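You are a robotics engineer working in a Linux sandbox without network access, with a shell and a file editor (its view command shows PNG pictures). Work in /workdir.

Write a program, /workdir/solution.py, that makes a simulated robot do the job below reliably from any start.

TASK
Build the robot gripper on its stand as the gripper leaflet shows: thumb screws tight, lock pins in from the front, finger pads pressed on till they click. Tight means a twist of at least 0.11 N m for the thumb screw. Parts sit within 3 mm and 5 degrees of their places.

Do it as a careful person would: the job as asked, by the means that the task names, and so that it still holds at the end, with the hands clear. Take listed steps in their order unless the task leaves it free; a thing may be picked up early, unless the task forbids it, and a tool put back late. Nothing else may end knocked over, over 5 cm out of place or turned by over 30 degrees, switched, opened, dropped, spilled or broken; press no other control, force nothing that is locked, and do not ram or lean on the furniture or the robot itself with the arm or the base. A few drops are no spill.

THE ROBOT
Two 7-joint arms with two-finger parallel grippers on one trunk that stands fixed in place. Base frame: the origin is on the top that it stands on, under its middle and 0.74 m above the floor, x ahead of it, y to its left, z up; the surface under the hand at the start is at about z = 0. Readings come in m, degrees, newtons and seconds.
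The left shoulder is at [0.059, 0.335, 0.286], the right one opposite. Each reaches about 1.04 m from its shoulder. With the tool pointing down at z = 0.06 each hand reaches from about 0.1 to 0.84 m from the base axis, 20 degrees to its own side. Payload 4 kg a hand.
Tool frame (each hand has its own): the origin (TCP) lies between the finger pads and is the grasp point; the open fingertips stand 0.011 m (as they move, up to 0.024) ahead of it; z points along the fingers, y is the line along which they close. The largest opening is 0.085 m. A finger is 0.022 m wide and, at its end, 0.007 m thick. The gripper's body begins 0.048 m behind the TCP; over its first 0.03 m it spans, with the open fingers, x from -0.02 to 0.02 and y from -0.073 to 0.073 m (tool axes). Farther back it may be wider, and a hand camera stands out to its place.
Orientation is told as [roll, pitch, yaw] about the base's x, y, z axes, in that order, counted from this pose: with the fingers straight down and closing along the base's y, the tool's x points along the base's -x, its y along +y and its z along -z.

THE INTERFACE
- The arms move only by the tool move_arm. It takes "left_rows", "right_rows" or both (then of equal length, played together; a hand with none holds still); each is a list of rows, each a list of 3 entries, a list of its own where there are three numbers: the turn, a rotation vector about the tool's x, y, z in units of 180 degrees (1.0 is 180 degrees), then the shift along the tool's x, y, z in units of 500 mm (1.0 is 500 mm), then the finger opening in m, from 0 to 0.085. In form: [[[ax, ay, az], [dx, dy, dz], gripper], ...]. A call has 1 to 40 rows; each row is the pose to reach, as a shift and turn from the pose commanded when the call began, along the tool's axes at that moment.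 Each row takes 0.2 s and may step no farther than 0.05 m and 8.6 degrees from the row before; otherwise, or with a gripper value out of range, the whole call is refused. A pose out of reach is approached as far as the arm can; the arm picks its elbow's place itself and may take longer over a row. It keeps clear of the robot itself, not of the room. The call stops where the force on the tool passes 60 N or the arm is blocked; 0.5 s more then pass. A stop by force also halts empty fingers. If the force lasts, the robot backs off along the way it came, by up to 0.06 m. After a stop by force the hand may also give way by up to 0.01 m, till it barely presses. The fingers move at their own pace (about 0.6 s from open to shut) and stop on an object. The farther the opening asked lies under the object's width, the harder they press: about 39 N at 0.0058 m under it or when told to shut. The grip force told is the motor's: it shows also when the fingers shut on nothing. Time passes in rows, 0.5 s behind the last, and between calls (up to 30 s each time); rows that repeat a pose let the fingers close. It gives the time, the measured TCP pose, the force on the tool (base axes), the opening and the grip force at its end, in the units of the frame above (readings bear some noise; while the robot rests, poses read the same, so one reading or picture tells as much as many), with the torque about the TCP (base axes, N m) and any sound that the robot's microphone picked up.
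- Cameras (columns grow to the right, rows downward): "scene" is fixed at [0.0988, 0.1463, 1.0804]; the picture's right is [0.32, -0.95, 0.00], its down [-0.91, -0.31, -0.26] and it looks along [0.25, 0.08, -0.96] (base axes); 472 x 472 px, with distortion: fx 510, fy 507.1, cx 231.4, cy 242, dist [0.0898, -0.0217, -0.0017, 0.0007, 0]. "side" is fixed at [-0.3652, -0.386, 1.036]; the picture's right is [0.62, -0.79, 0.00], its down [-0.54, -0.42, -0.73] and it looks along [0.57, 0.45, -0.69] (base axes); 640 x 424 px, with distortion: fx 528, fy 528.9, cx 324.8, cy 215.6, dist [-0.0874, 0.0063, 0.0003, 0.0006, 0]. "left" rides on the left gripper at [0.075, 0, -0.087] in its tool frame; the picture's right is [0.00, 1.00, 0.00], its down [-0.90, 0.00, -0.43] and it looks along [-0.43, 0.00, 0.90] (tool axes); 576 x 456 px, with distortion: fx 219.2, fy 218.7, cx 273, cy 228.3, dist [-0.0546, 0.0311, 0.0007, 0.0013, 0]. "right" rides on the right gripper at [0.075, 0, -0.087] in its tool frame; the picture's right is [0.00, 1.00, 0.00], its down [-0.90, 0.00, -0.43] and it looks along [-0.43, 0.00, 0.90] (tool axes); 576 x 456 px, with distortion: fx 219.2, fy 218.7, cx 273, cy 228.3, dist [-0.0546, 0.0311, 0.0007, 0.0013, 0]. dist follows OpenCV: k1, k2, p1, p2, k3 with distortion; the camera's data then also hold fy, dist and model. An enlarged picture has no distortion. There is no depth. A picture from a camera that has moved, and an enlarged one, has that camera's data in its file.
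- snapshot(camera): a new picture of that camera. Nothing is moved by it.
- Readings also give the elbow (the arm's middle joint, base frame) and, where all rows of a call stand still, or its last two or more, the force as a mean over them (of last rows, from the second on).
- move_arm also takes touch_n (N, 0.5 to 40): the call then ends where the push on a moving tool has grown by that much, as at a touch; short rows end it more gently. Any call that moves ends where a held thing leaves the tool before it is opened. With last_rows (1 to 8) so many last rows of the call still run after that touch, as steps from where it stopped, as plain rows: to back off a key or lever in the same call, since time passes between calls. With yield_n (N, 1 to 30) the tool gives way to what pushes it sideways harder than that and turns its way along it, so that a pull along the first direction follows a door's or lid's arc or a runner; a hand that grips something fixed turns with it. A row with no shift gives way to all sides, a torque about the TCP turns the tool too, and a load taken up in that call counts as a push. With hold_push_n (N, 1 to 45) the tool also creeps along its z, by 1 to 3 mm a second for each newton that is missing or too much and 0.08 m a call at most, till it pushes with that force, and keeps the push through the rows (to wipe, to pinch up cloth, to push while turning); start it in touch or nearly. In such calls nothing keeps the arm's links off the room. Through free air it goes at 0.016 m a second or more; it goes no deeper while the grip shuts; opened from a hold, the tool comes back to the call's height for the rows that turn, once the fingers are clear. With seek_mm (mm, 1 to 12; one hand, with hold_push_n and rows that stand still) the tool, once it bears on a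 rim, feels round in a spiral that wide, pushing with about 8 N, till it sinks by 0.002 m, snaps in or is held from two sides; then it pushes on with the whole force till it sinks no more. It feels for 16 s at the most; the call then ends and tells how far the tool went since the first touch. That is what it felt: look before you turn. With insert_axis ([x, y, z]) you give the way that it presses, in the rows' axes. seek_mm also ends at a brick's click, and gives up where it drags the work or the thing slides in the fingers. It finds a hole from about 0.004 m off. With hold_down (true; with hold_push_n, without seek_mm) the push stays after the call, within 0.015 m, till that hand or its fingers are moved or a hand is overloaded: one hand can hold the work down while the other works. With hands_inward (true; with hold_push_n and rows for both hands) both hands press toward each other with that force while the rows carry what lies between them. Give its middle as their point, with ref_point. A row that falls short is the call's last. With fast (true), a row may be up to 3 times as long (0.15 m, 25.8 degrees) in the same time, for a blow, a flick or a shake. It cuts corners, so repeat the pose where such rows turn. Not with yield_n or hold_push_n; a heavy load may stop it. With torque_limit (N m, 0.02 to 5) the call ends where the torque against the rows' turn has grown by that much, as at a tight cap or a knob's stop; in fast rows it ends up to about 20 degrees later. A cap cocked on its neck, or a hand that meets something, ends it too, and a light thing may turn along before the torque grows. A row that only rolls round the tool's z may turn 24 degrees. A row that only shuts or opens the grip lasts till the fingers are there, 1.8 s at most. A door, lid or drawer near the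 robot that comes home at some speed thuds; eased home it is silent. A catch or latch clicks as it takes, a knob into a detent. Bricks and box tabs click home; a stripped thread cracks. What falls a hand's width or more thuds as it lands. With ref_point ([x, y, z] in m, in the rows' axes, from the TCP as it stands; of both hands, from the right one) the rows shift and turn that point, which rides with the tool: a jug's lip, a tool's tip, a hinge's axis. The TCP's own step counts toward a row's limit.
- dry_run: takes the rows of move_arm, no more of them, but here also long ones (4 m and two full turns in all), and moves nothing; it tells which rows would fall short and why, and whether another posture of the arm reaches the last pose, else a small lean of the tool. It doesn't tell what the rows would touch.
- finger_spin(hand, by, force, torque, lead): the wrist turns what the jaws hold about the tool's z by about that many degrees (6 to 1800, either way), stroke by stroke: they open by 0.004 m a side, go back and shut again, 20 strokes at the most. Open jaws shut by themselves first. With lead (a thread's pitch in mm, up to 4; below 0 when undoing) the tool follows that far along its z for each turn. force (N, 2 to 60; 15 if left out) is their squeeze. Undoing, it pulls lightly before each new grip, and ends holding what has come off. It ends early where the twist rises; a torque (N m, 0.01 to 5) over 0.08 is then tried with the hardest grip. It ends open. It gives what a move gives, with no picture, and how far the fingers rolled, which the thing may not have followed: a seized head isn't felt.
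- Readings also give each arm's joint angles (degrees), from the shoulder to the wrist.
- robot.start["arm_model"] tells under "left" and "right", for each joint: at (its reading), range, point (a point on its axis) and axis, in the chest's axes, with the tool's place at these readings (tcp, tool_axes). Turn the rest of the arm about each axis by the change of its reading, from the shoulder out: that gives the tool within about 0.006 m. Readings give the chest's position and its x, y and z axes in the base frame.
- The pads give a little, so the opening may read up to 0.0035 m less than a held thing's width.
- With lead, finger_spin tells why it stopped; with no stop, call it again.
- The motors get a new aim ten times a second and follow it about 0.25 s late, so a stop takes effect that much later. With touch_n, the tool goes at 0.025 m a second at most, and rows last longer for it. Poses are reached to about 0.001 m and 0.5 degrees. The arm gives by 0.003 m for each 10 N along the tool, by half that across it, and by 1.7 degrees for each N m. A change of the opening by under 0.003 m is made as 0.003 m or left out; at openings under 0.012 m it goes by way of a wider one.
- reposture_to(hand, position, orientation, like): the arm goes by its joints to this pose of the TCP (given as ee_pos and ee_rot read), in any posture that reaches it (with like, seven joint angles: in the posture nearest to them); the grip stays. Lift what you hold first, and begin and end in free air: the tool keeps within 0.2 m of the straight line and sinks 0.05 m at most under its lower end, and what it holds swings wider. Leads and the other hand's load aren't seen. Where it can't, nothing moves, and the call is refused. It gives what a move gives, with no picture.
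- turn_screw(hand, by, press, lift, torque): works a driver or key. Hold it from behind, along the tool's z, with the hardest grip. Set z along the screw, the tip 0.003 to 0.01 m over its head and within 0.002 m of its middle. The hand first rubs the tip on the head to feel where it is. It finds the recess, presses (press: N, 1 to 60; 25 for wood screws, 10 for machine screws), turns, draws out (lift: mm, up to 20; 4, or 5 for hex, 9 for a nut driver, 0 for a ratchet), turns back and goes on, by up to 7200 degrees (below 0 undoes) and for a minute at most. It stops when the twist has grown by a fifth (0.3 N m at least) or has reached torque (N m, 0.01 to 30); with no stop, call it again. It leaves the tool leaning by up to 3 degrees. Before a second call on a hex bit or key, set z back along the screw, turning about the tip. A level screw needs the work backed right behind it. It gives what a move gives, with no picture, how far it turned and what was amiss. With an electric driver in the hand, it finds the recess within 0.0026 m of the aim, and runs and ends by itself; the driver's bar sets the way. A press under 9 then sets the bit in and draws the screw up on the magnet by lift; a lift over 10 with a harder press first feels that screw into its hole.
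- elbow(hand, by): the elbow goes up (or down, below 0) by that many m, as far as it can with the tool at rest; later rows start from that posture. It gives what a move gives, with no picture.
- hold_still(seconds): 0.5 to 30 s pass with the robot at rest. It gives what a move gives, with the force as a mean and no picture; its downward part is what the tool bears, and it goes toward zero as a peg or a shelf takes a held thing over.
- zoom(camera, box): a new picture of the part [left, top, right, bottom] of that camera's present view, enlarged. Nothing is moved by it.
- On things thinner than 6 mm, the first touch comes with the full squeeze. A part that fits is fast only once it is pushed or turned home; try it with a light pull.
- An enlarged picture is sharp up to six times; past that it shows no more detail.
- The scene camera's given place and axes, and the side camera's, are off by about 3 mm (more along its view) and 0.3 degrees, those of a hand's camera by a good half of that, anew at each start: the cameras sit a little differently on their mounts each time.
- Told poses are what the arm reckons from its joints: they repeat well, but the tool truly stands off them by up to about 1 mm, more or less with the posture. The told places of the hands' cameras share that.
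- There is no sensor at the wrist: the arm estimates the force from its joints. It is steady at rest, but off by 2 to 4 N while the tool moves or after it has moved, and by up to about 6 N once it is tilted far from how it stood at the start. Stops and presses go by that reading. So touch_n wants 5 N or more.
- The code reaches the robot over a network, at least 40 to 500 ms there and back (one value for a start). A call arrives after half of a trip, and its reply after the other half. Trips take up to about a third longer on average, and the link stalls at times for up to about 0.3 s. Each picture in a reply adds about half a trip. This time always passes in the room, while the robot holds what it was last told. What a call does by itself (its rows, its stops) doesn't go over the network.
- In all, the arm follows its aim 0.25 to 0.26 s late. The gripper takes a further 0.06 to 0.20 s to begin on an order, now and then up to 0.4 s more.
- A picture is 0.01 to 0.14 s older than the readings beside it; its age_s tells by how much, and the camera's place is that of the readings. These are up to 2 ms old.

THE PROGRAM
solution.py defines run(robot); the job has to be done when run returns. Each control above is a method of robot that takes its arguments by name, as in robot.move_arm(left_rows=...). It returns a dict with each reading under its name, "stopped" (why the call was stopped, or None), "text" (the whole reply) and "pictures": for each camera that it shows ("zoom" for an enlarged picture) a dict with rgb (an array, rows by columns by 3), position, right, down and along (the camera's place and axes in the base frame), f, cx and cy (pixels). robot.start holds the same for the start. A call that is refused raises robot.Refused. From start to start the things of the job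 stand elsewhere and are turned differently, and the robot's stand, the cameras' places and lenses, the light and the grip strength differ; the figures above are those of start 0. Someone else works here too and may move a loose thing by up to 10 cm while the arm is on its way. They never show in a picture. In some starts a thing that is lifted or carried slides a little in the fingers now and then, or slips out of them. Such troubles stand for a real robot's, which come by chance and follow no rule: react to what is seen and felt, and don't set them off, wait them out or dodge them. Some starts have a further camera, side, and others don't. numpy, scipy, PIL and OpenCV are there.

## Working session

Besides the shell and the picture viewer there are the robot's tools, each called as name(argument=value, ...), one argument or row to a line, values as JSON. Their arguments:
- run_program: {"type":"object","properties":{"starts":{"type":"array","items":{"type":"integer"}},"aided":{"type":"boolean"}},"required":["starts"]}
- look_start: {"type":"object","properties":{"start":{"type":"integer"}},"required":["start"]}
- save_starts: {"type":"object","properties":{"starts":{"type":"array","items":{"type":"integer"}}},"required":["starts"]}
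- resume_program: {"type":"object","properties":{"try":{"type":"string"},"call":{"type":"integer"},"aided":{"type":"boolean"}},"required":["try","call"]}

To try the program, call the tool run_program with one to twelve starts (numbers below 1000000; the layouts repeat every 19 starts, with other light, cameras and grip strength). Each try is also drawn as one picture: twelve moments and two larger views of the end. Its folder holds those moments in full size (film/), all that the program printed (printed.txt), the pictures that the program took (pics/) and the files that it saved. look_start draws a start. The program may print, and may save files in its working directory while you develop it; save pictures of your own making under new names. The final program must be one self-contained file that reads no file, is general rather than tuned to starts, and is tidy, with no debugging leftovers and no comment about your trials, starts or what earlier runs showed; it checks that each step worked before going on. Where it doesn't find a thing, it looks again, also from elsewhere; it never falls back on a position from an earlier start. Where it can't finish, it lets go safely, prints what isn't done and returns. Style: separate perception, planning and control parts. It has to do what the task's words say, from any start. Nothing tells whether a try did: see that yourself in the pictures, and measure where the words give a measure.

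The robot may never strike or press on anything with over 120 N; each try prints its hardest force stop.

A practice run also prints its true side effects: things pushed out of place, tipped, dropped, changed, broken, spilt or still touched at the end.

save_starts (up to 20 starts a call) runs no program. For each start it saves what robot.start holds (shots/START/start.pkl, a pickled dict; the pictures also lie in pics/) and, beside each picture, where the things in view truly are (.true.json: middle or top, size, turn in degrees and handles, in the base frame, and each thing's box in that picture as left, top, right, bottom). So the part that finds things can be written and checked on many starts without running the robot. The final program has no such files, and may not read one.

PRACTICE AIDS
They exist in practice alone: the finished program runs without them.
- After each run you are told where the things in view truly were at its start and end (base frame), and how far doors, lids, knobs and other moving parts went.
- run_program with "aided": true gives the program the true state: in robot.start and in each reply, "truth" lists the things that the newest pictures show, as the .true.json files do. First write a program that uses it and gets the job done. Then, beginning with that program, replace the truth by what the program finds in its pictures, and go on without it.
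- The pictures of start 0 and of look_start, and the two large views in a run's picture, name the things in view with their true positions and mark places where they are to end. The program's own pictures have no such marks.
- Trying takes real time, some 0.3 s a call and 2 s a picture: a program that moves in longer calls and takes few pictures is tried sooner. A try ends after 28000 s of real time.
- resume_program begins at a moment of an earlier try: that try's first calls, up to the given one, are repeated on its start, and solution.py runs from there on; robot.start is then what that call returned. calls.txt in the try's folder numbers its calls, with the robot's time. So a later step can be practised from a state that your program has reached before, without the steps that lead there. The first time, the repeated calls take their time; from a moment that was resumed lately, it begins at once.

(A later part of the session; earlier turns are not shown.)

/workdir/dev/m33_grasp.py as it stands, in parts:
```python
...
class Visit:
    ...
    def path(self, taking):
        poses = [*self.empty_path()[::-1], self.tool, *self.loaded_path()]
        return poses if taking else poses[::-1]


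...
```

View /workdir/runs/045_start3009/film.png

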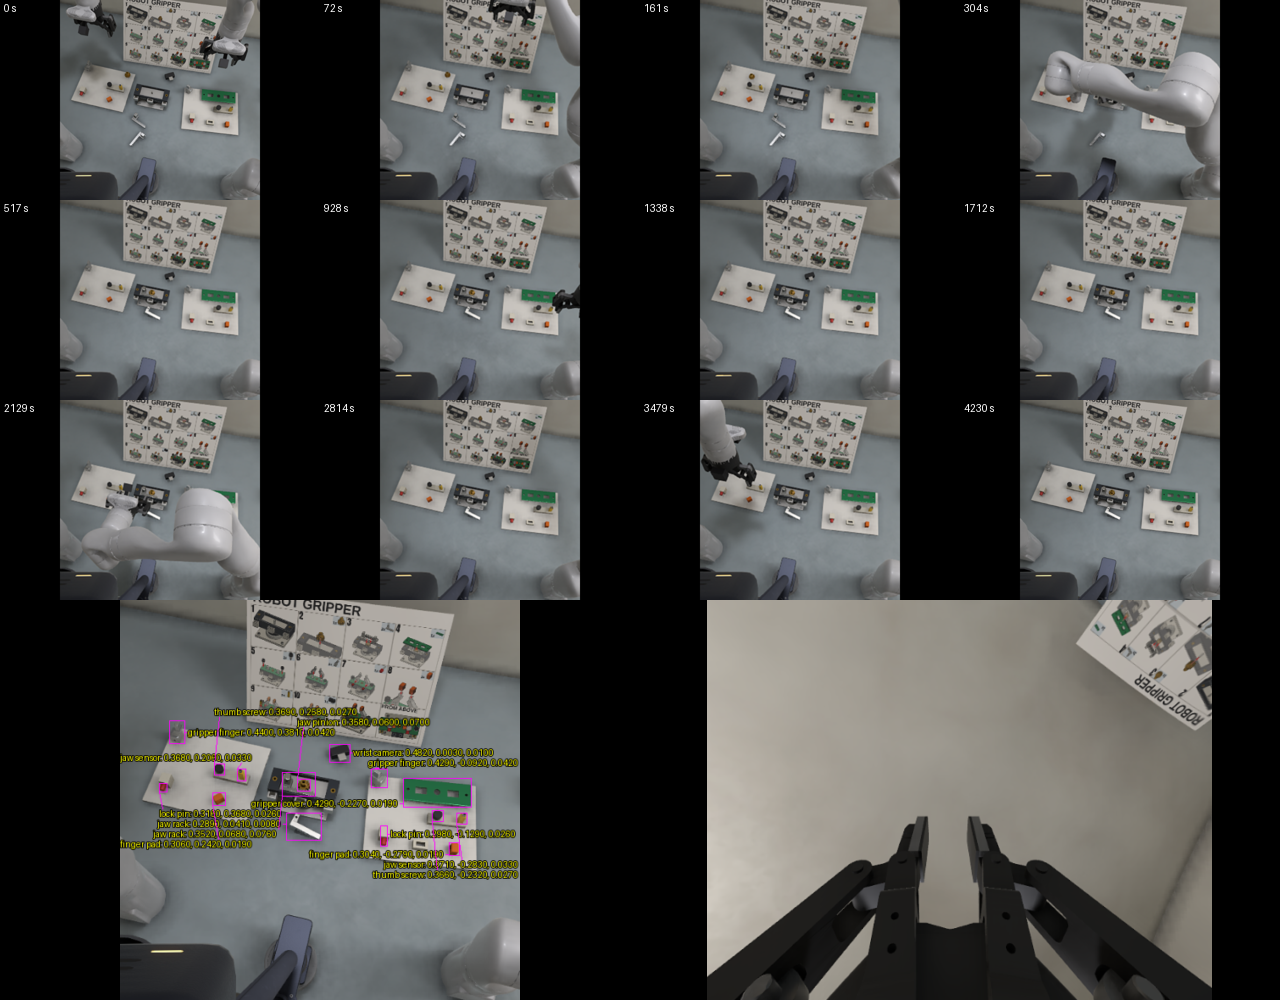

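```bash
cd /workdir; cat dev/pic; awk '{print $1,$2,$4}' runs/045_start3009/calls.txt | awk '{ if ($3!=p) {if(p) printf "%s-%s(%ds) %s; ", a,b,t,p; a=$1; t=$2}; p=$3; b=$1} END{print a"-"b,p}' | tr ';' '\n' | awk -F'[-(]' '$1>150' | tr '\n' ';' | cut -c1-6000; echo; grep -n "isn't where it was\|can't be gripped" dev/m*.py
```

```text
#!/usr/bin/env python
# usage: pic run n1,n2 [cols scale] : the program's pictures by call number
import sys,glob,re,cv2,numpy as np,os
run=sys.argv[1]; ns=[int(x) for x in sys.argv[2].split(',') if x]; cols=int(sys.argv[3]) if len(sys.argv)>3 else 3; k=float(sys.argv[4]) if len(sys.argv)>4 else .75
calls=[int(m) for m in re.findall(r'^#(\d+) zoom',open(f'/workdir/runs/{run}/log.txt').read(),re.M)]
fs=sorted(glob.glob(f'/workdir/runs/{run}/pics/*_zoom.png'),key=lambda f:int(os.path.basename(f).split('_')[0]))[-len(calls):]
if len(fs)!=len(calls): print('counts differ',len(fs),len(calls))
ims=[]
for n in ns:
    im=cv2.imread(fs[calls.index(n)]); cv2.putText(im,str(n),(4,18),0,.7,(0,255,255),2); ims.append(cv2.resize(im,None,fx=k,fy=k,interpolation=cv2.INTER_AREA))
h=max(i.shape[0] for i in ims);w=max(i.shape[1] for i in ims); cols=min(cols,len(ims))
M=np.zeros((h*((len(ims)+cols-1)//cols),w*cols,3),np.uint8)
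for k,i in enumerate(ims): M[k//cols*h:k//cols*h+i.shape[0],k%cols*w:k%cols*w+i.shape[1]]=i
cv2.imwrite('/workdir/tmp/a.png',M)
 151-151(293s) zoom; 152-153(298s) reposture_to; 154-154(305s) move_arm; 155-155(306s) zoom; 156-156(311s) reposture_to; 157-157(313s) move_arm; 158-158(313s) zoom; 159-159(315s) move_arm; 160-160(316s) zoom; 161-162(318s) move_arm; 163-163(320s) zoom; 164-165(322s) move_arm; 166-166(324s) zoom; 167-167(326s) move_arm; 168-168(326s) zoom; 169-169(328s) move_arm; 170-170(330s) reposture_to; 171-172(331s) move_arm; 173-175(336s) reposture_to; 176-176(343s) move_arm; 177-177(344s) zoom; 178-180(348s) reposture_to; 181-181(356s) move_arm; 182-182(357s) zoom; 183-185(376s) reposture_to; 186-186(384s) move_arm; 187-187(384s) zoom; 188-189(388s) reposture_to; 190-190(393s) move_arm; 191-191(394s) zoom; 192-193(412s) reposture_to; 194-194(417s) move_arm; 195-195(418s) zoom; 196-197(422s) reposture_to; 198-198(428s) move_arm; 199-199(428s) zoom; 200-201(436s) reposture_to; 202-202(440s) move_arm; 203-203(440s) zoom; 204-205(444s) reposture_to; 206-206(449s) move_arm; 207-207(449s) zoom; 208-209(483s) reposture_to; 210-210(488s) move_arm; 211-211(489s) zoom; 212-213(493s) reposture_to; 214-214(498s) move_arm; 215-215(498s) zoom; 216-218(516s) reposture_to; 219-219(522s) move_arm; 220-220(523s) zoom; 221-224(526s) reposture_to; 225-225(536s) move_arm; 226-226(536s) zoom; 227-230(569s) reposture_to; 231-231(579s) move_arm; 232-232(579s) zoom; 233-236(583s) reposture_to; 237-237(593s) move_arm; 238-238(593s) zoom; 239-240(603s) move_arm; 241-243(608s) reposture_to; 244-244(616s) move_arm; 245-245(616s) zoom; 246-247(621s) reposture_to; 248-248(626s) move_arm; 249-249(626s) zoom; 250-252(643s) reposture_to; 253-253(649s) move_arm; 254-254(650s) zoom; 255-258(653s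) reposture_to; 259-259(661s) move_arm; 260-260(662s) zoom; 261-264(694s) reposture_to; 265-265(704s) move_arm; 266-266(704s) zoom; 267-270(708s) reposture_to; 271-271(717s) move_arm; 272-272(718s) zoom; 273-276(751s) reposture_to; 277-277(760s) move_arm; 278-278(760s) zoom; 279-282(764s) reposture_to; 283-283(773s) move_arm; 284-284(773s) zoom; 285-287(807s) reposture_to; 288-288(814s) move_arm; 289-289(814s) zoom; 290-291(819s) reposture_to; 292-292(824s) move_arm; 293-293(825s) zoom; 294-295(833s) reposture_to; 296-296(838s) move_arm; 297-297(838s) zoom; 298-299(842s) reposture_to; 300-300(847s) move_arm; 301-301(847s) zoom; 302-303(881s) reposture_to; 304-304(886s) move_arm; 305-308(886s) zoom; 309-309(890s) reposture_to; 310-310(891s) move_arm; 311-314(892s) zoom; 315-315(898s) reposture_to; 316-316(899s) move_arm; 317-320(900s) zoom; 321-321(904s) reposture_to; 322-322(905s) move_arm; 323-326(905s) zoom; 327-328(910s) reposture_to; 329-329(916s) move_arm; 330-333(917s) zoom; 334-334(921s) reposture_to; 335-335(922s) move_arm; 336-339(923s) zoom; 340-340(928s) reposture_to; 341-341(929s) move_arm; 342-345(929s) zoom; 346-346(934s) reposture_to; 347-347(935s) move_arm; 348-351(935s) zoom; 352-354(969s) reposture_to; 355-355(976s) move_arm; 356-356(977s) zoom; 357-360(979s) reposture_to; 361-361(989s) move_arm; 362-362(989s) zoom; 363-366(1022s) reposture_to; 367-367(1031s) move_arm; 368-368(1032s) zoom; 369-371(1035s) reposture_to; 372-372(1042s) move_arm; 373-373(1042s) zoom; 374-375(1076s) reposture_to; 376-376(1080s) move_arm; 377-377(1081s) zoom; 378-378(1085s) reposture_to; 379-379(1086s) move_arm; 380-380(1087s) zoom; 381-382(1121s) reposture_to; 383-383(1128s) move_arm; 384-384(1128s) zoom; 385-386(1133s) reposture_to; 387-387(1138s) move_arm; 388-388(1138s) zoom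; 389-389(1143s) reposture_to; 390-390(1144s) move_arm; 391-391(1144s) zoom; 392-392(1151s) reposture_to; 393-393(1152s) move_arm; 394-394(1153s) zoom; 395-396(1156s) reposture_to; 397-397(1162s) move_arm; 398-398(1162s) zoom; 399-400(1196s) reposture_to; 401-401(1201s) move_arm; 402-402(1201s) zoom; 403-404(1205s) reposture_to; 405-405(1210s) move_arm; 406-406(1211s) zoom; 407-409(1224s) reposture_to; 410-410(1229s) move_arm; 411-411(1230s) zoom; 412-415(1233s) reposture_to; 416-416(1242s) move_arm; 417-417(1242s) zoom; 418-421(1267s) reposture_to; 422-422(1276s) move_arm; 423-423(1276s) zoom; 424-426(1281s) reposture_to; 427-427(1288s) move_arm; 428-428(1289s) zoom; 429-432(1322s) reposture_to; 433-433(1331s) move_arm; 434-434(1331s) zoom; 435-438(1335s) reposture_to; 439-439(1344s) move_arm; 440-440(1344s) zoom; 441-443(1369s) reposture_to; 444-444(1375s) move_arm; 445-448(1376s) zoom; 449-449(1381s) reposture_to; 450-450(1382s) move_arm; 451-454(1382s) zoom; 455-455(1388s) reposture_to; 456-456(1390s) move_arm; 457-460(1390s) zoom; 461-461(1394s) reposture_to; 462-462(1395s) move_arm; 463-466(1396s) zoom; 467-468(1400s) reposture_to; 469-469(1407s) move_arm; 470-473(1407s) zoom; 474-474(1411s) reposture_to; 475-475(1412s) move_arm; 476-479(1413s) zoom; 480-480(1418s) reposture_to; 481-481(1419s) move_arm; 482-485(1419s) zoom; 486-486(1423s) reposture_to; 487-487(1425s) move_arm; 488-491(1425s) zoom; 492-494(1459s) reposture_to; 495-495(1466s) move_arm; 496-496(1466s) zoom; 497-500(1469s) reposture_to; 501-501(1478s) move_arm; 502-502(1478s) zoom; 503-506(1511s) reposture_to; 507-507(1520s) move_arm; 508-508(1520s) zoom; 509-511(1524s) reposture_to; 512-512(1530s) move_arm; 513-513(1531s) zoom; 514-515(1564s) reposture_to; 516-516(1569s) move_arm; 517-517(1569s) zoom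; 518-520(1573s) reposture_to; 521-521(1580s) move_arm; 522-522(1581s) zoom; 523-524(1612s) move_arm; 525-525(1618s) reposture_to; 526-526(1619s) move_arm; 527-527(1619s) zoom; 528-528(1623s) reposture_to; 529-529(1625s) move_arm; 530-530(1625s) zoom; 531-533(1631s) reposture_to; 534-534(1638s) move_arm; 535-535(1638s) zoom; 536-537(1642s) reposture_to; 538-538(1647s) move_arm; 539-539(1648s) zoom; 540-541(1681s) reposture_to; 542-542(1686s) move_arm; 543-543(1687s) zoom; 544-545(1690s) reposture_to; 546-546(1695s) move_arm; 547-547(1696s) zoom; 548-550(1712s) reposture_to; 551-551(1718s) move_arm; 552-552(1718s) zoom; 553-556(1721s) reposture_to; 557-557(1730s) move_arm; 558-558(1730s) zoom; 559-562(1764s) re

dev/m31_room.py:9:    """A part isn't where it was thought to be."""
dev/m33_grasp.py:338:        raise Lost(part, "can't be gripped as it seems to lie")
dev/m42_handle.py:41:                raise Lost(part, "isn't where it was")
```

```bash
cd /workdir; sed -n 1,175p dev/m42_handle.py
```

```text
from m41_hands import *
# ---8<---
class Handling:
    """One part's trip in one hand: taking it, carrying it, and laying it down or putting it in.

    held is the part's pose in the tool's frame for as long as the fingers have it, and hold a picture of that;
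    seen tells whether the last picture bore it out, aloft whether the part touches nothing else.
    """

    def __init__(self, shop, part, visit):
        self.shop, self.scene, self.part, self.kind = shop, shop.scene, part, part.kind
        self.arm, self.visit, self.held, self.width = shop.arms[visit.hand], visit, None, None
        self.hold, self.seen, self.aloft = None, True, False

    @property
    def grip(self):
        return Grips([(inverse(self.held), self.visit.width, 0)])

    @property
    def load(self):
        return self.kind.load(self.held)

    def _view_past(self, shape, T):
        return self.arm.view_of(shape, T, held=[(self.kind.shape, self.held)])

    def _picture(self):
        T = self.arm.pose @ self.held
        return Hold(self.kind.shape, self.held, self.arm.view_of(self.kind.shape, T, 0.006), self.arm.pose,
                    self.scene.near(T[:3, 3], self.kind.shape.radius + 0.12, [self.part]))

    def _approach(self):
        """Brings the open fingers round the part, measuring it on the way."""
        arm, part, visit = self.arm, self.part, self.visit
        self.shop.bring(visit.hand, visit.empty_path()[1], visit.posture)
        arm.set_opening(visit.opening)
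        likeness, planned, views = inverse(part.pose) @ visit.part_pose, part.pose, []

        def look():
            views.append(arm.view_of(self.kind.shape, part.pose, 0.008))
            if not self.scene.remeasure(part, views):
                raise Lost(part, "isn't where it was")
            distance, degrees = apart(planned, part.pose)
            if distance > 0.007 or degrees > 14:
                raise Trouble(f"the {self.kind.name} lies otherwise than planned for")
            visit.part_pose = part.pose @ likeness

        if arm.has_in_sight(part.middle):
            look()
        arm.move(visit.empty_path()[0])
        look()
        arm.move(visit.tool @ pose((0, 0, -0.03)))
        arm.move(visit.tool, step=0.004, touch_n=8)
        look()
        arm.move(visit.tool)

    def _close(self, opening=0.0):
        self.arm.set_opening(opening)
        self.width = self.arm.width
        if not -0.004 < self.width - self.visit.width < 0.002:
            self.held = None
            raise Lost(self.part, "isn't between the fingers as planned")
        if self.kind is SENSOR and abs(self.width - self.visit.width) > 1.2 * MM:
            self.part.pose = self.part.pose @ pose(rotation=turn(Z, 90))
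            raise Trouble("the sensor's width shows that it lies on its other side")
        if self.held is None:
            self.held = centred(inverse(self.arm.pose) @ self.visit.part_pose, self.visit.grip, self.visit.width)
            self.hold = self._picture()

    def _draw_out(self):
        """Draws a pin out of its block in a light grip, watching that it doesn't bind and drag the loose board."""
        arm, start, way = self.arm, self.visit.tool, self.visit.way[0]
        mouth = self.scene.holder_of(self.part).pose[:3, 3]
        self._close(self.visit.width - 1.2 * MM)
        arm.try_move(shifted(start, way / 2), step=0.003)
        if self.scene.board_drag(mouth, arm.view(Arm.WHOLE), way / 2) > 0.008:
            arm.try_move(start, step=0.003, touch_n=8)
            self.check_width()
            raise Trouble(f"the {self.kind.name} binds in its holder")
        if not any(arm.try_move(shifted(start, way), step=0.003) for _ in range(3)):
            raise Trouble(f"the {self.kind.name} doesn't come out of its holder")
        self._close()

    def take(self):
        self._approach()
        if self.kind is PIN and self.scene.holder_of(self.part):
            self._draw_out()
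        else:
            self._close()
            if not self.arm.try_move(*[shifted(self.visit.tool, offset) for offset in self.visit.way],
                                     step=0.006, touch_n=25):
                self.check_width()
                self.arm.try_move(self.visit.tool, step=0.003, touch_n=10)
                raise Trouble(f"the {self.kind.name} doesn't come free")
        self.aloft = True
        self.check_hold(refine=True)
        self.arm.rise(self.visit.height)

    def nudge(self):
        """Grips a fitted part, slides it along the visit's way and lets go."""
        arm, visit = self.arm, self.visit
        self.shop.bring(visit.hand, visit.empty_path()[1], visit.posture)
        arm.set_opening(visit.opening)
        arm.move(visit.empty_path()[0])
        seen = arm.view_of(SEAT_FRAME, self.part.pose)
        visit.part_pose = seen.camera @ inverse(self.scene.anchored(seen).camera) @ visit.part_pose
        arm.move(visit.tool @ pose((0, 0, -0.03)))
        arm.move(visit.tool, step=0.004, touch_n=8)
        arm.set_opening(0)
        arm.try_move(shifted(arm.aim, visit.way[0]), step=0.001, touch_n=15)
        self._back_off()

    def check_width(self):
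        self.part.pose = self.arm.pose @ self.held
        if self.arm.width < min(self.width - 0.004, 0.004) or "left the tool" in str(self.arm.reading["stopped"]):
            self.held, self.aloft = None, False
            raise Lost(self.part, "has slipped out of the fingers")

    def check_hold(self, refine=False):
        """Makes sure that the part is still in the fingers, and measures it anew if it has slid."""
        self.check_width()
        hold = self._picture()
        unmoved = hold.matches(self.hold)
        self.seen = unmoved or hold.follow(self.hold)
        if unmoved and refine:
            hold.refine()
        if self.seen and (refine or not unmoved):
            self.hold, self.held, self.part.pose = hold, hold.held, hold.pose

    def suits(self, visit):
        """Whether the part sits in the fingers as a visit was planned for."""
        distance, degrees = apart(inverse(self.held), visit.grip)
        return self.seen and distance < 2 * MM and degrees < 4

    def carry(self, visit):
        self.visit = visit
        self.shop.motions.furnish(self.scene, [self.part])
        self.shop.bring(visit.hand, visit.loaded_path()[-1], visit.posture, self.load)
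        self.check_hold()

    def tool_for(self, T, height=0.0):
        """The pose of the tool that brings the part to a pose, or to some height along that pose's z."""
        return T @ pose((0, 0, height)) @ inverse(self.held)

    def _back_off(self):
        """Opens the fingers and draws them back and up; gives pictures of the part as it is left."""
        self.arm.set_opening(self.visit.opening)
        views = [self.arm.view_of(self.kind.shape, self.part.pose)]
        back = self.arm.aim @ pose((0, 0, -Visit.BACK))
        self.arm.leave(self.arm.aim @ pose((0, 0, -0.02)), step=0.01)
        self.arm.leave(back)
        views.append(self.arm.view_of(self.kind.shape, self.part.pose, 0.008))
        self.arm.rise()
        return views

    def release(self):
        self.part.pose, self.held, self.aloft = self.arm.pose @ self.held, None, False
        return self._back_off()

    def lay_down(self):
        """Sets the carried part down on the bench, feeling for it."""
        low = shifted(self.visit.tool, -0.002 * Z)
        self.arm.move(shifted(low, (0.02 + self.kind.shape.radius) * Z))
        self.check_hold()
        if self.arm.try_move(shifted(low, 0.008 * Z), step=0.003, touch_n=8):
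            self.arm.try_move(low, step=0.0012, touch_n=5)
        self.aloft = False
        self.check_width()
        if not self.scene.remeasure(self.part, self.release(), 4 * MM):
            raise Lost(self.part, "didn't stay where it was laid")

    def _short_of(self, goal):
        """How far the part still is from a pose, along the way in."""
        return float(((self.arm.pose @ self.held)[:3, 3] - goal[:3, 3]) @ goal[:3, 2])

    def _back_out(self, goal, height):
```

```bash
cd /workdir; cat > tmp/pic2.py <<'E'
import sys,glob,re,cv2,numpy as np,os
run=sys.argv[1]; ns=[int(x) for x in sys.argv[2].split(',') if x]; cols=int(sys.argv[3]); k=float(sys.argv[4])
calls=[int(l.split()[0]) for l in open(f'runs/{run}/calls.txt') if l.split()[-1]=='zoom']
fs=sorted(glob.glob(f'runs/{run}/pics/*_zoom.png'),key=lambda f:int(os.path.basename(f).split('_')[0]))
print(len(calls),len(fs))
ims=[]
for n in ns:
    print(n,fs[calls.index(n)])
    im=cv2.imread(fs[calls.index(n)]); cv2.putText(im,str(n),(4,18),0,.7,(0,255,255),2); ims.append(cv2.resize(im,None,fx=k,fy=k,interpolation=cv2.INTER_AREA))
h=max(i.shape[0] for i in ims);w=max(i.shape[1] for i in ims); cols=min(cols,len(ims))
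M=np.zeros((h*((len(ims)+cols-1)//cols),w*cols,3),np.uint8)
for k,i in enumerate(ims): M[k//cols*h:k//cols*h+i.shape[0],k%cols*w:k%cols*w+i.shape[1]]=i
cv2.imwrite('tmp/a.png',M)
E
awk '{s=s substr($4,1,1); n[NR]=$1} END{print s}' runs/045_start3009/calls.txt | python -c "
import sys,re
s=sys.stdin.read().strip()
for m in re.finditer(r'mmz|mzmz',s):
    if m.start()>176: print(m.start()+1, s[m.start()-6:m.start()+12])
"; grep -n "def remeasure" -A32 dev/m22_scene.py; grep -n "def find_again" -B2 -A50 dev/m41_hands.py
```

```text
197:    def remeasure(self, part, views, reach=2.5 * MM):
198-        """Corrects a loose part's pose from close pictures; false if they don't show it there."""
199-        kind, held = part.kind, self.holder_of(part)
200-        found = self.measure(kind.shape, part.pose, views, (2, 2, 1, 2, 2, 4), [part], reach)
201-        level = kind.levelled(found.pose, 9)
202-        if held:
203-            straight = self.measure(kind.shape, part.pose, views, (2, 2, 1, 0.3, 0.3, 0.3), [part], reach)
204-            found = straight if straight.score > found.score - 0.1 else found
205-        elif level is not None:
206-            flat = self.measure(kind.shape, level, views, (2, 2, 1, 0.05, 0.05, 4), [part], 1 * MM)
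207-            found = flat if flat.score > found.score - 0.04 else found
208-        newest = self.measure(kind.shape, found.pose, views[-1:], (0.7, 0.7, 0.7, 1, 1, 1), [part], 1 * MM)
209-        there = found.score > 0.45 and (newest.edges > 0.35 or newest.seen < 0.15)
210-        if there:
211-            part.pose = found.pose
212-        if there and kind is PAD:
213-            part.pose = socket_down(part.pose, views, self.near(part.middle, 0.08, [part]))
214-        return there
215-
216-    def board_under(self, point):
217-        """The number of the board that lies under a point (None: there is none)."""
218-        return next((n for n, T in enumerate(self.boards)
219-                     if np.all(np.abs(place(inverse(T), point)[:2]) < BOARD.corners.max(0)[:2])), None)
220-
221-    def follow_board(self, number, overheads):
222-        """Finds a board anew about its old place, and moves the parts on it along."""
223-        old = self.boards[number]
224-        riders = [part for part in self.parts if part.number is None and self.board_under(part.middle) == number]
225-        stances = fixture_stances(0, heading(old[:3, 1]) + np.arange(-16, 17, 2))
226-        found = search(BOARD, stances, overheads, (old[:2, 3], np.full(2, 0.05)), 1,
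227-                       [(shape, T) for shape, T in self.things(riders) if T is not old])
228-        if found and found[0].score > 0.5:
229-            self.boards[number] = found[0].pose
150-            self.scene.accept(kind, self.follow_up(kind, leads[kind]) + (earlier or {}).get(kind, []), 0.48)
151-
152:    def find_again(self, part):
153-        """Forgets where a part was and looks for it: about that place, at the housing, then on the whole bench."""
154-        kind, point, doubtful = part.kind, part.middle, []
155-        self.scene.forget(part)
156-        board = self.scene.board_under(point)
157-        if board is not None:
158-            self.scene.follow_board(board, self.look_round(self.scene.boards[board][:3, 3], BOARD.radius, 2 * MM))
159-        places = [lambda: self.follow_up(kind, self.find_near(kind, point, 0.12)), lambda: self.find_on_housing(kind)]
160-        for look in places[::-1] if np.linalg.norm((point - self.scene.housing[:3, 3])[:2]) < 0.07 else places:
161-            doubtful += look() if self.scene.missing(kind) else []
162-        if self.scene.missing(kind):
163-            self.take_stock(180, {kind: doubtful})
```

```bash
cd /workdir; head -2 runs/045_start3009/calls.txt | cat -A | head -3; python - <<'E'
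L=[l.split() for l in open('runs/045_start3009/calls.txt')]
s=''.join(l[3][0] for l in L)
import re
for m in re.finditer(r'mm|mzmz',s):
    if m.start()>160: print(m.start()+1, L[m.start()][1], s[m.start()-8:m.start()], s[m.start():m.start()+12])
E
cat dev/m31_room.py | sed -n 1,140p
```

```text
1 0.3 s zoom$
2 0.9 s zoom$
164 322.7 rmzmzmmz mmzmzmrmmrrr
171 331.5 zmmzmzmr mmrrrmzrrrmz
239 603.2 mzrrrrmz mmrrrmzrrmzr
523 1612.3 rmzrrrmz mmrmzrmzrrrm
793 2609.3 zrrmzrmz mmrrrmzrmzrr
from m22_scene import *
from m30_kin import *
# ---8<---
class Trouble(Exception):
    """A step didn't work out; the job looks again and tries anew."""


class Lost(Trouble):
    """A part isn't where it was thought to be."""

    def __init__(self, part, how):
        super().__init__(f"the {part.kind.name} {how}")
        self.part = part


class Unfinished(Exception):
    """The job can't be finished."""


class Relief:
    """The top surface of things over a square of the bench, grown by each of some margins (mm)."""

    def __init__(self, things, middle, half, cell, margins):
        self.low, self.cell, self.size = np.asarray(middle[:2]) - half, cell, int(2 * half / cell) + 1
        self.margins = np.r_[-1, margins] * MM
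        top = np.zeros((self.size, self.size), np.float32)
        for shape, T in things:
            for solid in shape.solids:
                self._draw(top, solid, T)
        reaches = np.round(self.margins[1:] / cell).astype(int)
        self.layers = np.stack([cv2.dilate(top, cv2.getStructuringElement(cv2.MORPH_ELLIPSE, (2 * n + 1,) * 2))
                                + np.float32(margin) for n, margin in zip(reaches, self.margins[1:])], -1)

    def _draw(self, top, solid, T):
        corners = (place(T, solid.corners)[:, :2] - self.low) / self.cell
        first, last = np.clip([corners.min(0), corners.max(0) + 2], 0, self.size).astype(int)
        if (last > first).all():
            normals = solid.planes[:, :3] @ T[:3, :3].T
            offsets = solid.planes[:, 3] - normals @ T[:3, 3] - 0.4 * self.cell * np.hypot(*normals.T[:2])
            spots = np.moveaxis(np.mgrid[first[0]:last[0], first[1]:last[1]], 0, -1) * self.cell + self.low
            slopes = np.where(np.abs(normals[:, 2]) < 1e-6, 1e-6, normals[:, 2])
            heights = -(spots @ normals[:, :2].T + offsets) / slopes
            upper, lower = heights[..., slopes > 0].min(-1), heights[..., slopes < 0].max(-1)
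            part = top[first[0]:last[0], first[1]:last[1]]
            part[:] = np.maximum(part, np.where(upper > lower, upper, 0))

    def gap(self, points):
        """The widest margin that each point keeps (below zero: it is inside a thing)."""
        cells = np.clip((points[..., :2] - self.low) / self.cell + 0.5, 0, self.size - 1).astype(int)
        return self.margins[(points[..., 2:] > self.layers[cells[..., 0], cells[..., 1]]).sum(-1)]


def surface_points(solids, spacing):
    """Points on the edges and faces of solids, about a spacing (mm) apart."""
    points = np.vstack([np.vstack([s.ridges(spacing * MM)[:, :3], s.skin(spacing * MM)[0]]) for s in solids])
    return points[np.unique(np.round(points / (spacing * MM)), axis=0, return_index=True)[1]]


@functools.lru_cache(maxsize=64)
def hand_points(millimetres, coarse=False):
    """Points on a hand with that opening, and the margin that each has to keep."""
    opening = millimetres * MM
    links = linkage_solids(opening)
    groups = [(pad_solids(opening, 0) + links[:2], 3, 0), (links[2:], 7, 2), (palm_solids(), 16, 7)]
    clouds = [surface_points(solids, 25 if coarse else spacing) for solids, spacing, _ in groups]
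    return np.vstack(clouds), np.repeat([margin * MM for *_, margin in groups], [len(c) for c in clouds])


def carried(poses, points):
    """The points as each of many poses places them."""
    return points @ poses[:, :3, :3].swapaxes(1, 2) + poses[:, None, :3, 3]


def robot_stand(shoulders):
    """The robot's own fixed parts: the columns under the shoulders and the camera mast between them."""
    pole = np.vstack([lathe((50, 100), sides=8), lathe((50, 650), at=(-170, 0), sides=8)])
    return Shape([Solid(rod(130, (0, z + 45), (x, y)), "white") for x, y, z in np.array(shoulders) / MM]
                 + [Solid(rod(100, (0, 30)), "dark"), Solid(block((-110, 72), 62, (0, 117)), "dark"),
                    Solid(pole, "dark")])


def surroundings():
    """The bounds of the workplace about the stand: walls behind and to the left, other work to the right."""
    return Shape([Solid(block((400, 1500), 3000, (0, 2000)), "white"),
                  Solid(block(3000, (600, 1500), (0, 2000)), "white"),
                  Solid(block(3000, (-1500, -560), (0, 200)), "white")])


SURROUNDINGS = surroundings()
LEAFLET_ZONE = Shape([Solid(block((130, 400), 760, (0, 270)), "white")])
```

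```bash
cd /workdir; python tmp/pic2.py 045_start3009 177,182,211,215,220,226,232,238,245,249,522,527 4 0.6; grep -n "def plan" -B3 -A45 dev/m33_grasp.py; sed -n 100,150p dev/m41_hands.py
```

```text
450 450
177 runs/045_start3009/pics/205_zoom.png
182 runs/045_start3009/pics/211_zoom.png
211 runs/045_start3009/pics/244_zoom.png
215 runs/045_start3009/pics/248_zoom.png
220 runs/045_start3009/pics/254_zoom.png
226 runs/045_start3009/pics/260_zoom.png
232 runs/045_start3009/pics/267_zoom.png
238 runs/045_start3009/pics/273_zoom.png
245 runs/045_start3009/pics/281_zoom.png
249 runs/045_start3009/pics/285_zoom.png
522 runs/045_start3009/pics/573_zoom.png
527 runs/045_start3009/pics/579_zoom.png
306-            for other in self.scene.parts if other is not part)]
307-        return [self._holder_site(part, holder) for holder in free] + self._bare_bench(part.kind)
308-
309:    def plan(self, part, seat, hand_in_use, shunned=()):
310-        """The next leg of a part's way to its seat: a visit to take it and one to leave it.
311-
312-        Also gives the seat or holder that it is left in (None: on the bench).
313-        shunned are poses of the tool at which something went wrong before.
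314-        """
315-        kind, grips = part.kind, Grips.of(part.kind)
316-        self.motions.furnish(self.scene)
317-        start = Site(kind, part.pose, self._relief(part.middle, part), self.way_out(part, seat),
318-                     self.TAKING, self.motions)
319-        start.cost[HANDS.index(other_hand(hand_in_use))] += self.HAND_CHANGE
320-        end, stops = self.seat_site(part, seat), self._stops(part)
321-        for site, tool in itertools.product((start, end), shunned):
322-            site.shun(tool)
323-        for _ in range(600):
324-            legs = self._cheapest_legs(start, stops, end)
325-            first = legs[0]
326-            if any(np.isinf(leg.cost) for leg in legs):
327-                break
328-            if any([leg.check() for leg in legs]):
329-                continue
330-            visits = [site.visit(leg.h, leg.n, site is leg.start)
331-                      for leg in legs for site in (leg.start, leg.end) if site.motions]
332-            if not all(visits):
333-                continue
334-            leaving = visits[1] if first.end.seat else self._set_down(part, first, legs[1])
335-            if leaving:
336-                return visits[0], leaving, first.end.seat
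337-            start.cost[first.h, grips.alike(first.n)] = np.inf
338-        raise Lost(part, "can't be gripped as it seems to lie")

    def look_at_assembly(self):
        """Two pictures of the housing from its front, with the jaws measured in them."""
        self.motions.furnish(self.scene)
        point, views = place(self.scene.housing, (0, -0.01, 0.012)), []
        for sides in ((35, 55, 15, 80, 110), (-35, -55, -15, -80, -110)):
            sights = (self.scene.housing[:3, :3] @ turn(Z, yaw) @ turn(X, lean) @ -Z
                      for lean in (35, 22) for yaw in sides)
            viewpoints = (self.motions.viewpoint(self.postures, point, sight, 0.25) for sight in sights)
            found = next(filter(None, viewpoints), None)
            if found:
                arm = self.bring(*found)
                arm.set_opening(Arm.WIDEST)
                views.append(self.scene.anchored(arm.view_of(ASSEMBLY_FRAME, self.scene.housing)))
        if not views:
            raise Trouble("no hand can look at the housing")
        self.scene.measure_jaws(views)
        return views

    def find_near(self, kind, point, radius):
        """Looks closely for missing parts of a kind about a point; gives the doubtful finds."""
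        overheads = self.look_round(np.r_[point[:2], 0.02], radius + kind.shape.radius)
        area = point[:2], np.full(2, radius)
        return self.scene.find_loose(kind, overheads, area, 3 if radius < 0.05 else 2) if overheads else []

    def find_on_housing(self, kind):
        """Looks for missing parts of a kind in their seats and lying on the housing; gives the doubtful finds."""
        self.scene.find_in_seats(kind, self.look_at_assembly())
        point = self.scene.housing[:3, 3]
        overheads = self.look_round(point, 0.08 + kind.shape.radius) if self.scene.missing(kind) else []
        area = point[:2], np.array([0.045, 0.08])
        return self.scene.find_loose(kind, overheads, area, 3, True) if overheads else []

    def follow_up(self, kind, leads):
        """Looks closely at the best leads; gives the finds that remain doubtful."""
        doubtful = []
        for lead in leads[:3]:
            if self.scene.missing(kind) and lead.score > 0.22:
                doubtful += self.find_near(kind, place(lead.pose, kind.shape.middle), 0.025)
        return doubtful

    def take_stock(self, yaw=0, earlier=None):
        """Surveys the bench and looks for all that is still missing; earlier holds doubtful finds by kind."""
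        groups = self.survey(yaw)
        self.scene.find_fixtures([Overhead(views, 3 * MM) for views in groups])
        overheads = [Overhead(views, MM) for views in groups]
        self.scene.find_in_holders(overheads)
        leads = {kind: self.scene.find_loose(kind, overheads, self.scene.area)
                 for kind in (COVER, PAD, SENSOR, PIN, PINION, CAMERA, FINGER, RACK, SCREW)}
        for kind in leads:
            self.scene.accept(kind, self.follow_up(kind, leads[kind]) + (earlier or {}).get(kind, []), 0.48)
```

View /workdir/tmp/a.png

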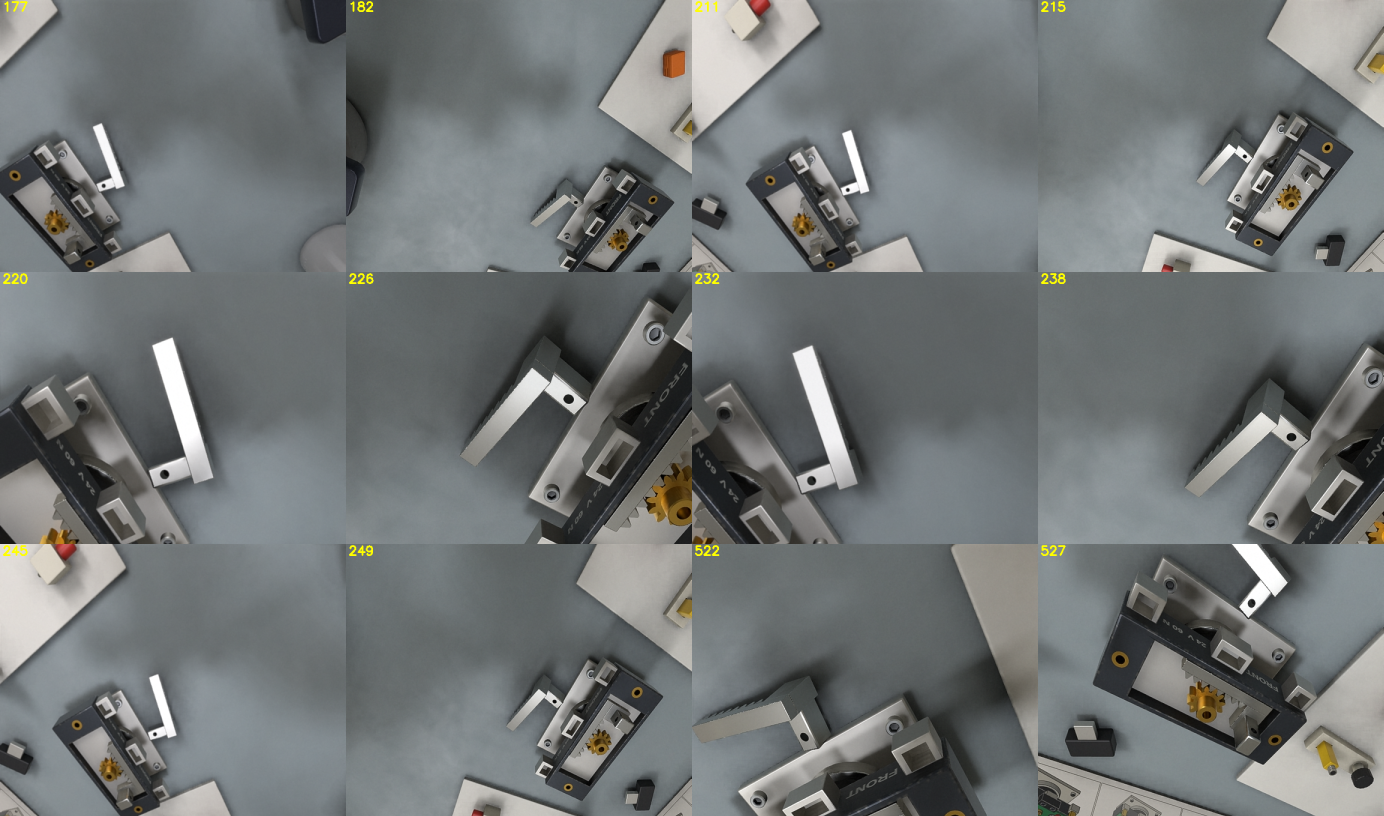

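```bash
cd /workdir; cat dev/off.py | head -60; grep -n "RACK" dev/m1*.py | head -20; grep -n "class Kind" -A95 dev/m12_kinds.py
```

```text
"""dev only: rebuilds views of a run offline"""
import sys; sys.path.insert(0,'/workdir/dev')
import devrun,glob,re,os,json,cv2,numpy as np
from devrun import fmt
B=devrun.load('/workdir/tmp/built.py')
class Run:
    def __init__(s,run):
        s.d=f'/workdir/runs/{run}'; s.log=open(s.d+'/log.txt').read()
        s.calls=[int(m) for m in re.findall(r'^#(\d+) zoom',s.log,re.M)]
        s.fs=sorted(glob.glob(s.d+'/pics/*_zoom.png'),key=lambda f:int(os.path.basename(f).split('_')[0]))[-len(s.calls):]
    def job(s,n):
        k=max(int(re.search(r'state_(\d+)',f).group(1)) for f in glob.glob(s.d+'/state_*.pkl') if int(re.search(r'state_(\d+)',f).group(1))<=n)
        return devrun.restore(B,None,f'{s.d}/state_{k}.pkl')
    def view(s,n,job=None):
        job=job or s.job(n); f=s.fs[s.calls.index(n)]; j=json.load(open(f[:-4]+'.json')); rgb=cv2.imread(f)[...,::-1].copy()
        told=B.pose(j['position'],np.array([j['right'],j['down'],j['along']]).T)
        best=None
        for m in re.finditer(r'^#(\d+) \w+ ([lr]) .*?> (\S+) (\S+) (\S+) \| (\S+) (\S+) (\S+) F .*? w([\d.]+)',s.log,re.M):
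            if int(m.group(1))>n: break
            v=list(map(float,m.groups()[2:])); T=B.pose(np.array(v[:3])/1000,B.Rotation.from_euler('xyz',v[3:6],degrees=True).as_matrix()@B.TOOL_DOWN)
            if np.linalg.norm((T@B.NOMINAL_MOUNT)[:3,3]-told[:3,3])<0.006: best=(m.group(2),T,v[6]/1000)
        arm=job.shop.arms['left' if best[0]=='l' else 'right']
        v=B.View(dict(rgb=rgb,f=j['f'],cx=j['cx'],cy=j['cy']),best[1]@arm.mount,[(B.hand_shape(best[2]),best[1])]); v.rgb=rgb; v.n=n; v.tool=best[1]; return v
def draw(v,things,colours=((255,0,255),(0,255,0),(0,255,255))):
    im=v.rgb[...,::-1].copy()
    for k,(shape,T) in enumerate(things):
        eye=B.place(B.inverse(T),v.eye); p,a,w=shape.outline(eye,shape.edges_facing(eye)); P=B.place(T,p); P=P[v.open_to(P)]
        for q in v.project(P)[0]: cv2.circle(im,(int(q[0]*16),int(q[1]*16)),13,colours[k%len(colours)],-1,cv2.LINE_AA,4)
    return im
def show(ims,cols=3,k=.75):
    ims=[cv2.resize(i,None,fx=k,fy=k,interpolation=cv2.INTER_AREA) for i in ims]
    h=max(i.shape[0] for i in ims);w=max(i.shape[1] for i in ims); cols=min(cols,len(ims))
    M=np.zeros((h*((len(ims)+cols-1)//cols),w*cols,3),np.uint8)
    for k,i in enumerate(ims): M[k//cols*h:k//cols*h+i.shape[0],k%cols*w:k%cols*w+i.shape[1]]=i
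    cv2.imwrite('/workdir/tmp/a.png',M)
dev/m12_kinds.py:92:RACK = Kind("rack", rack_shape(), 1,
dev/m12_kinds.py:104:              seat_pair(35, 0, 6), RACK, 19, 10)
dev/m12_kinds.py:119:STEPS = (PINION, RACK, COVER, SCREW, FINGER, PIN, PAD, SENSOR, CAMERA)
dev/m12_kinds.py:120:JAW_PARTS, PITCH_RADIUS, BACKLASH, FINGER_PLAY = (RACK, FINGER, PIN, PAD), 12 * MM, 0.9 * MM, 0.45 * MM
3:class Kind:
4-    """A kind of part: its shape, where it may be gripped and where it belongs.
5-
6-    Every part goes in along its own -z. turns: how many times it matches itself round z.
7-    pinches: (box in mm, closing axis, cost). seats: its places, seen from the housing.
8-    host: the kind that receives it. travel: how far it goes in (mm). push: the force for that.
9-    falls: the last bit of that way (mm), which it may go by its weight; snaps: the bit that takes the force.
10-    """
11-
12-    def __init__(self, name, shape, turns, pinches, seats, host, travel, push, falls=0, snaps=0):
13-        self.name, self.shape, self.turns, self.pinches, self.seats = name, shape, turns, pinches, seats
14-        self.host, self.travel, self.push, self.falls, self.snaps = host, travel * MM, push, falls * MM, snaps * MM
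15-        self.likenesses = np.array([pose(rotation=turn(Z, 360 * n / turns)) for n in range(turns)])
16-
17-    @functools.cached_property
18-    def rests(self):
19-        """The ways it can lie on a flat top: (its up direction, the angle at which it tips), upright first."""
20-        low, high = self.shape.corners.min(0), self.shape.corners.max(0)
21-        cloud = low + (high - low) * np.random.default_rng(0).random((20000, 3))
22-        weight = cloud[self.shape.filled(cloud)].mean(0) * ([0, 0, 1] if self.turns > 1 else 1)
23-        planes, found = Solid(self.shape.corners / MM, "steel").planes, []
24-        heights = -(planes[:, :3] @ weight + planes[:, 3])
25-        for normal, height in zip(planes[:, :3], heights):
26-            lean = planes[:, :3] @ normal
27-            room = (heights - height * lean) / np.sqrt(np.maximum(1 - lean ** 2, 1e-12))
28-            tips = np.degrees(np.arctan2(room[lean < 0.9999].min(), height))
29-            if tips > 2 and all(angle(S[:3, :3] @ -normal, up) > 12 for S in self.likenesses for up, _ in found):
30-                found.append((-normal, tips))
31-        return sorted(found, key=lambda rest: (rest[0][2] < 0.99, -rest[1]))
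32-
33-    @property
34-    def steady_rests(self):
35-        """The rests in which it can be left, the most upright first."""
36-        return sorted((rest for rest in self.rests if rest[1] > 6), key=lambda rest: -round(rest[0][2], 1))
37-
38-    @functools.cached_property
39-    def ways_to_lie(self):
40-        """Up directions in three groups: the usual ones, the other steady ones, and all the rest."""
41-        usual = [up for up, tips in self.rests
42-                 if self.turns > 2 or tips > 0.9 * max(t for _, t in self.rests) or (up[2] > 0.99 and tips > 10)]
43-        ups = [*usual, *[up for up, _ in self.rests if all(up is not other for other in usual)]]
44-        for up in directions(70):
45-            if all(angle(S[:3, :3] @ up, other) > 14 for S in self.likenesses for other in ups):
46-                ups.append(up)
47-        return usual, ups[len(usual):len(self.rests)], ups[len(self.rests):]
48-
49-    def levelled(self, T, within=4):
50-        """The pose turned to lie exactly in one of the steady ways, if it nearly does."""
51-        ups = [T[:3, :3] @ S[:3, :3] @ up for up, _ in self.rests for S in self.likenesses]
52-        up, middle = max(ups, key=lambda v: v[2]), place(T, self.shape.middle)
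53-        spin = Rotation.align_vectors([Z], [up])[0].as_matrix()
54-        return pose(middle + spin @ (T[:3, 3] - middle), spin @ T[:3, :3]) if angle(up, Z) < within else None
55-
56-    def lying(self, up, yaw=0.0, at=(0, 0, 0)):
57-        """Its pose when it lies with that direction up, its middle over a point of the top."""
58-        R = turn(Z, yaw) @ Rotation.align_vectors([Z], [up])[0].as_matrix()
59-        middle = R @ self.shape.middle
60-        return pose(np.array(at) - [middle[0], middle[1], (self.shape.corners @ R.T)[:, 2].min()], R)
61-
62-    def load(self, T):
63-        """A few points on its surface, for a pose."""
64-        return place(T, self.shape.skin[::10, :3])
65-
66-    def most_like(self, T, other):
67-        """The one of a pose's likenesses that is turned least from another pose."""
68-        if self.turns >= 24:
69-            x = T[:3, :3].T @ other[:3, 0]
70-            return T @ pose(rotation=turn(Z, heading(x)))
71-        return min(T @ self.likenesses, key=lambda S: apart(S, other)[1])
72-
73-
74-def seat(x, y, z, yaw=0):
75-    return pose(np.array([x, y, z]) * MM, turn(Z, yaw))
76-
77-
78-def seat_pair(x, y, z):
79-    """A seat on the left and its mirror image, turned by half a turn."""
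80-    return [seat(-x, y, z), seat(x, y, z, 180)]
81-
82-
83-HOUSING, BOARD, CRADLE = housing_shape(), board_shape(), cradle_shape()
84-HOLDERS = Shape(BOARD.pieces[1:])
85-LEAFLET = leaflet_shape((0, 0), (134, 265), (193, 0))
86-LOWEST_PANELS = leaflet_shape((0, 0), (45.5, 90), (46.5, 90), (1, 0))
87-HOUSING_TOP, BOARD_TOP = 0.07, 0.008
88-
89-PINION = Kind("pinion", pinion_shape(), 12,
90-              [((14, 3, (11, 23.3)), 0, 0), ((27, 3, (0, 11)), 0, 2)],
91-              [seat(0, 0, -11.8)], None, 12.5, 8)
92-RACK = Kind("rack", rack_shape(), 1,
93-            [((11.9, 15, (11.5, 35)), 0, 0), ((11, 15.9, (11.5, 35)), 1, 0.5), ((17.8, (-8, 7.9), (0, 11.5)), 0, 3)],
94-            seat_pair(35, 0, -11.8), None, 12, 8)
95-COVER = Kind("cover", cover_shape(), 2,
96-             [(((x - 11, x + 11), 54, (0, 4.8)), 1, abs(x) / 40) for x in (0, -30, 30)],
97-             [seat(0, 0, 0)], None, 24, 8, 6)
98-SCREW = Kind("thumb screw", screw_shape(), 24,
```

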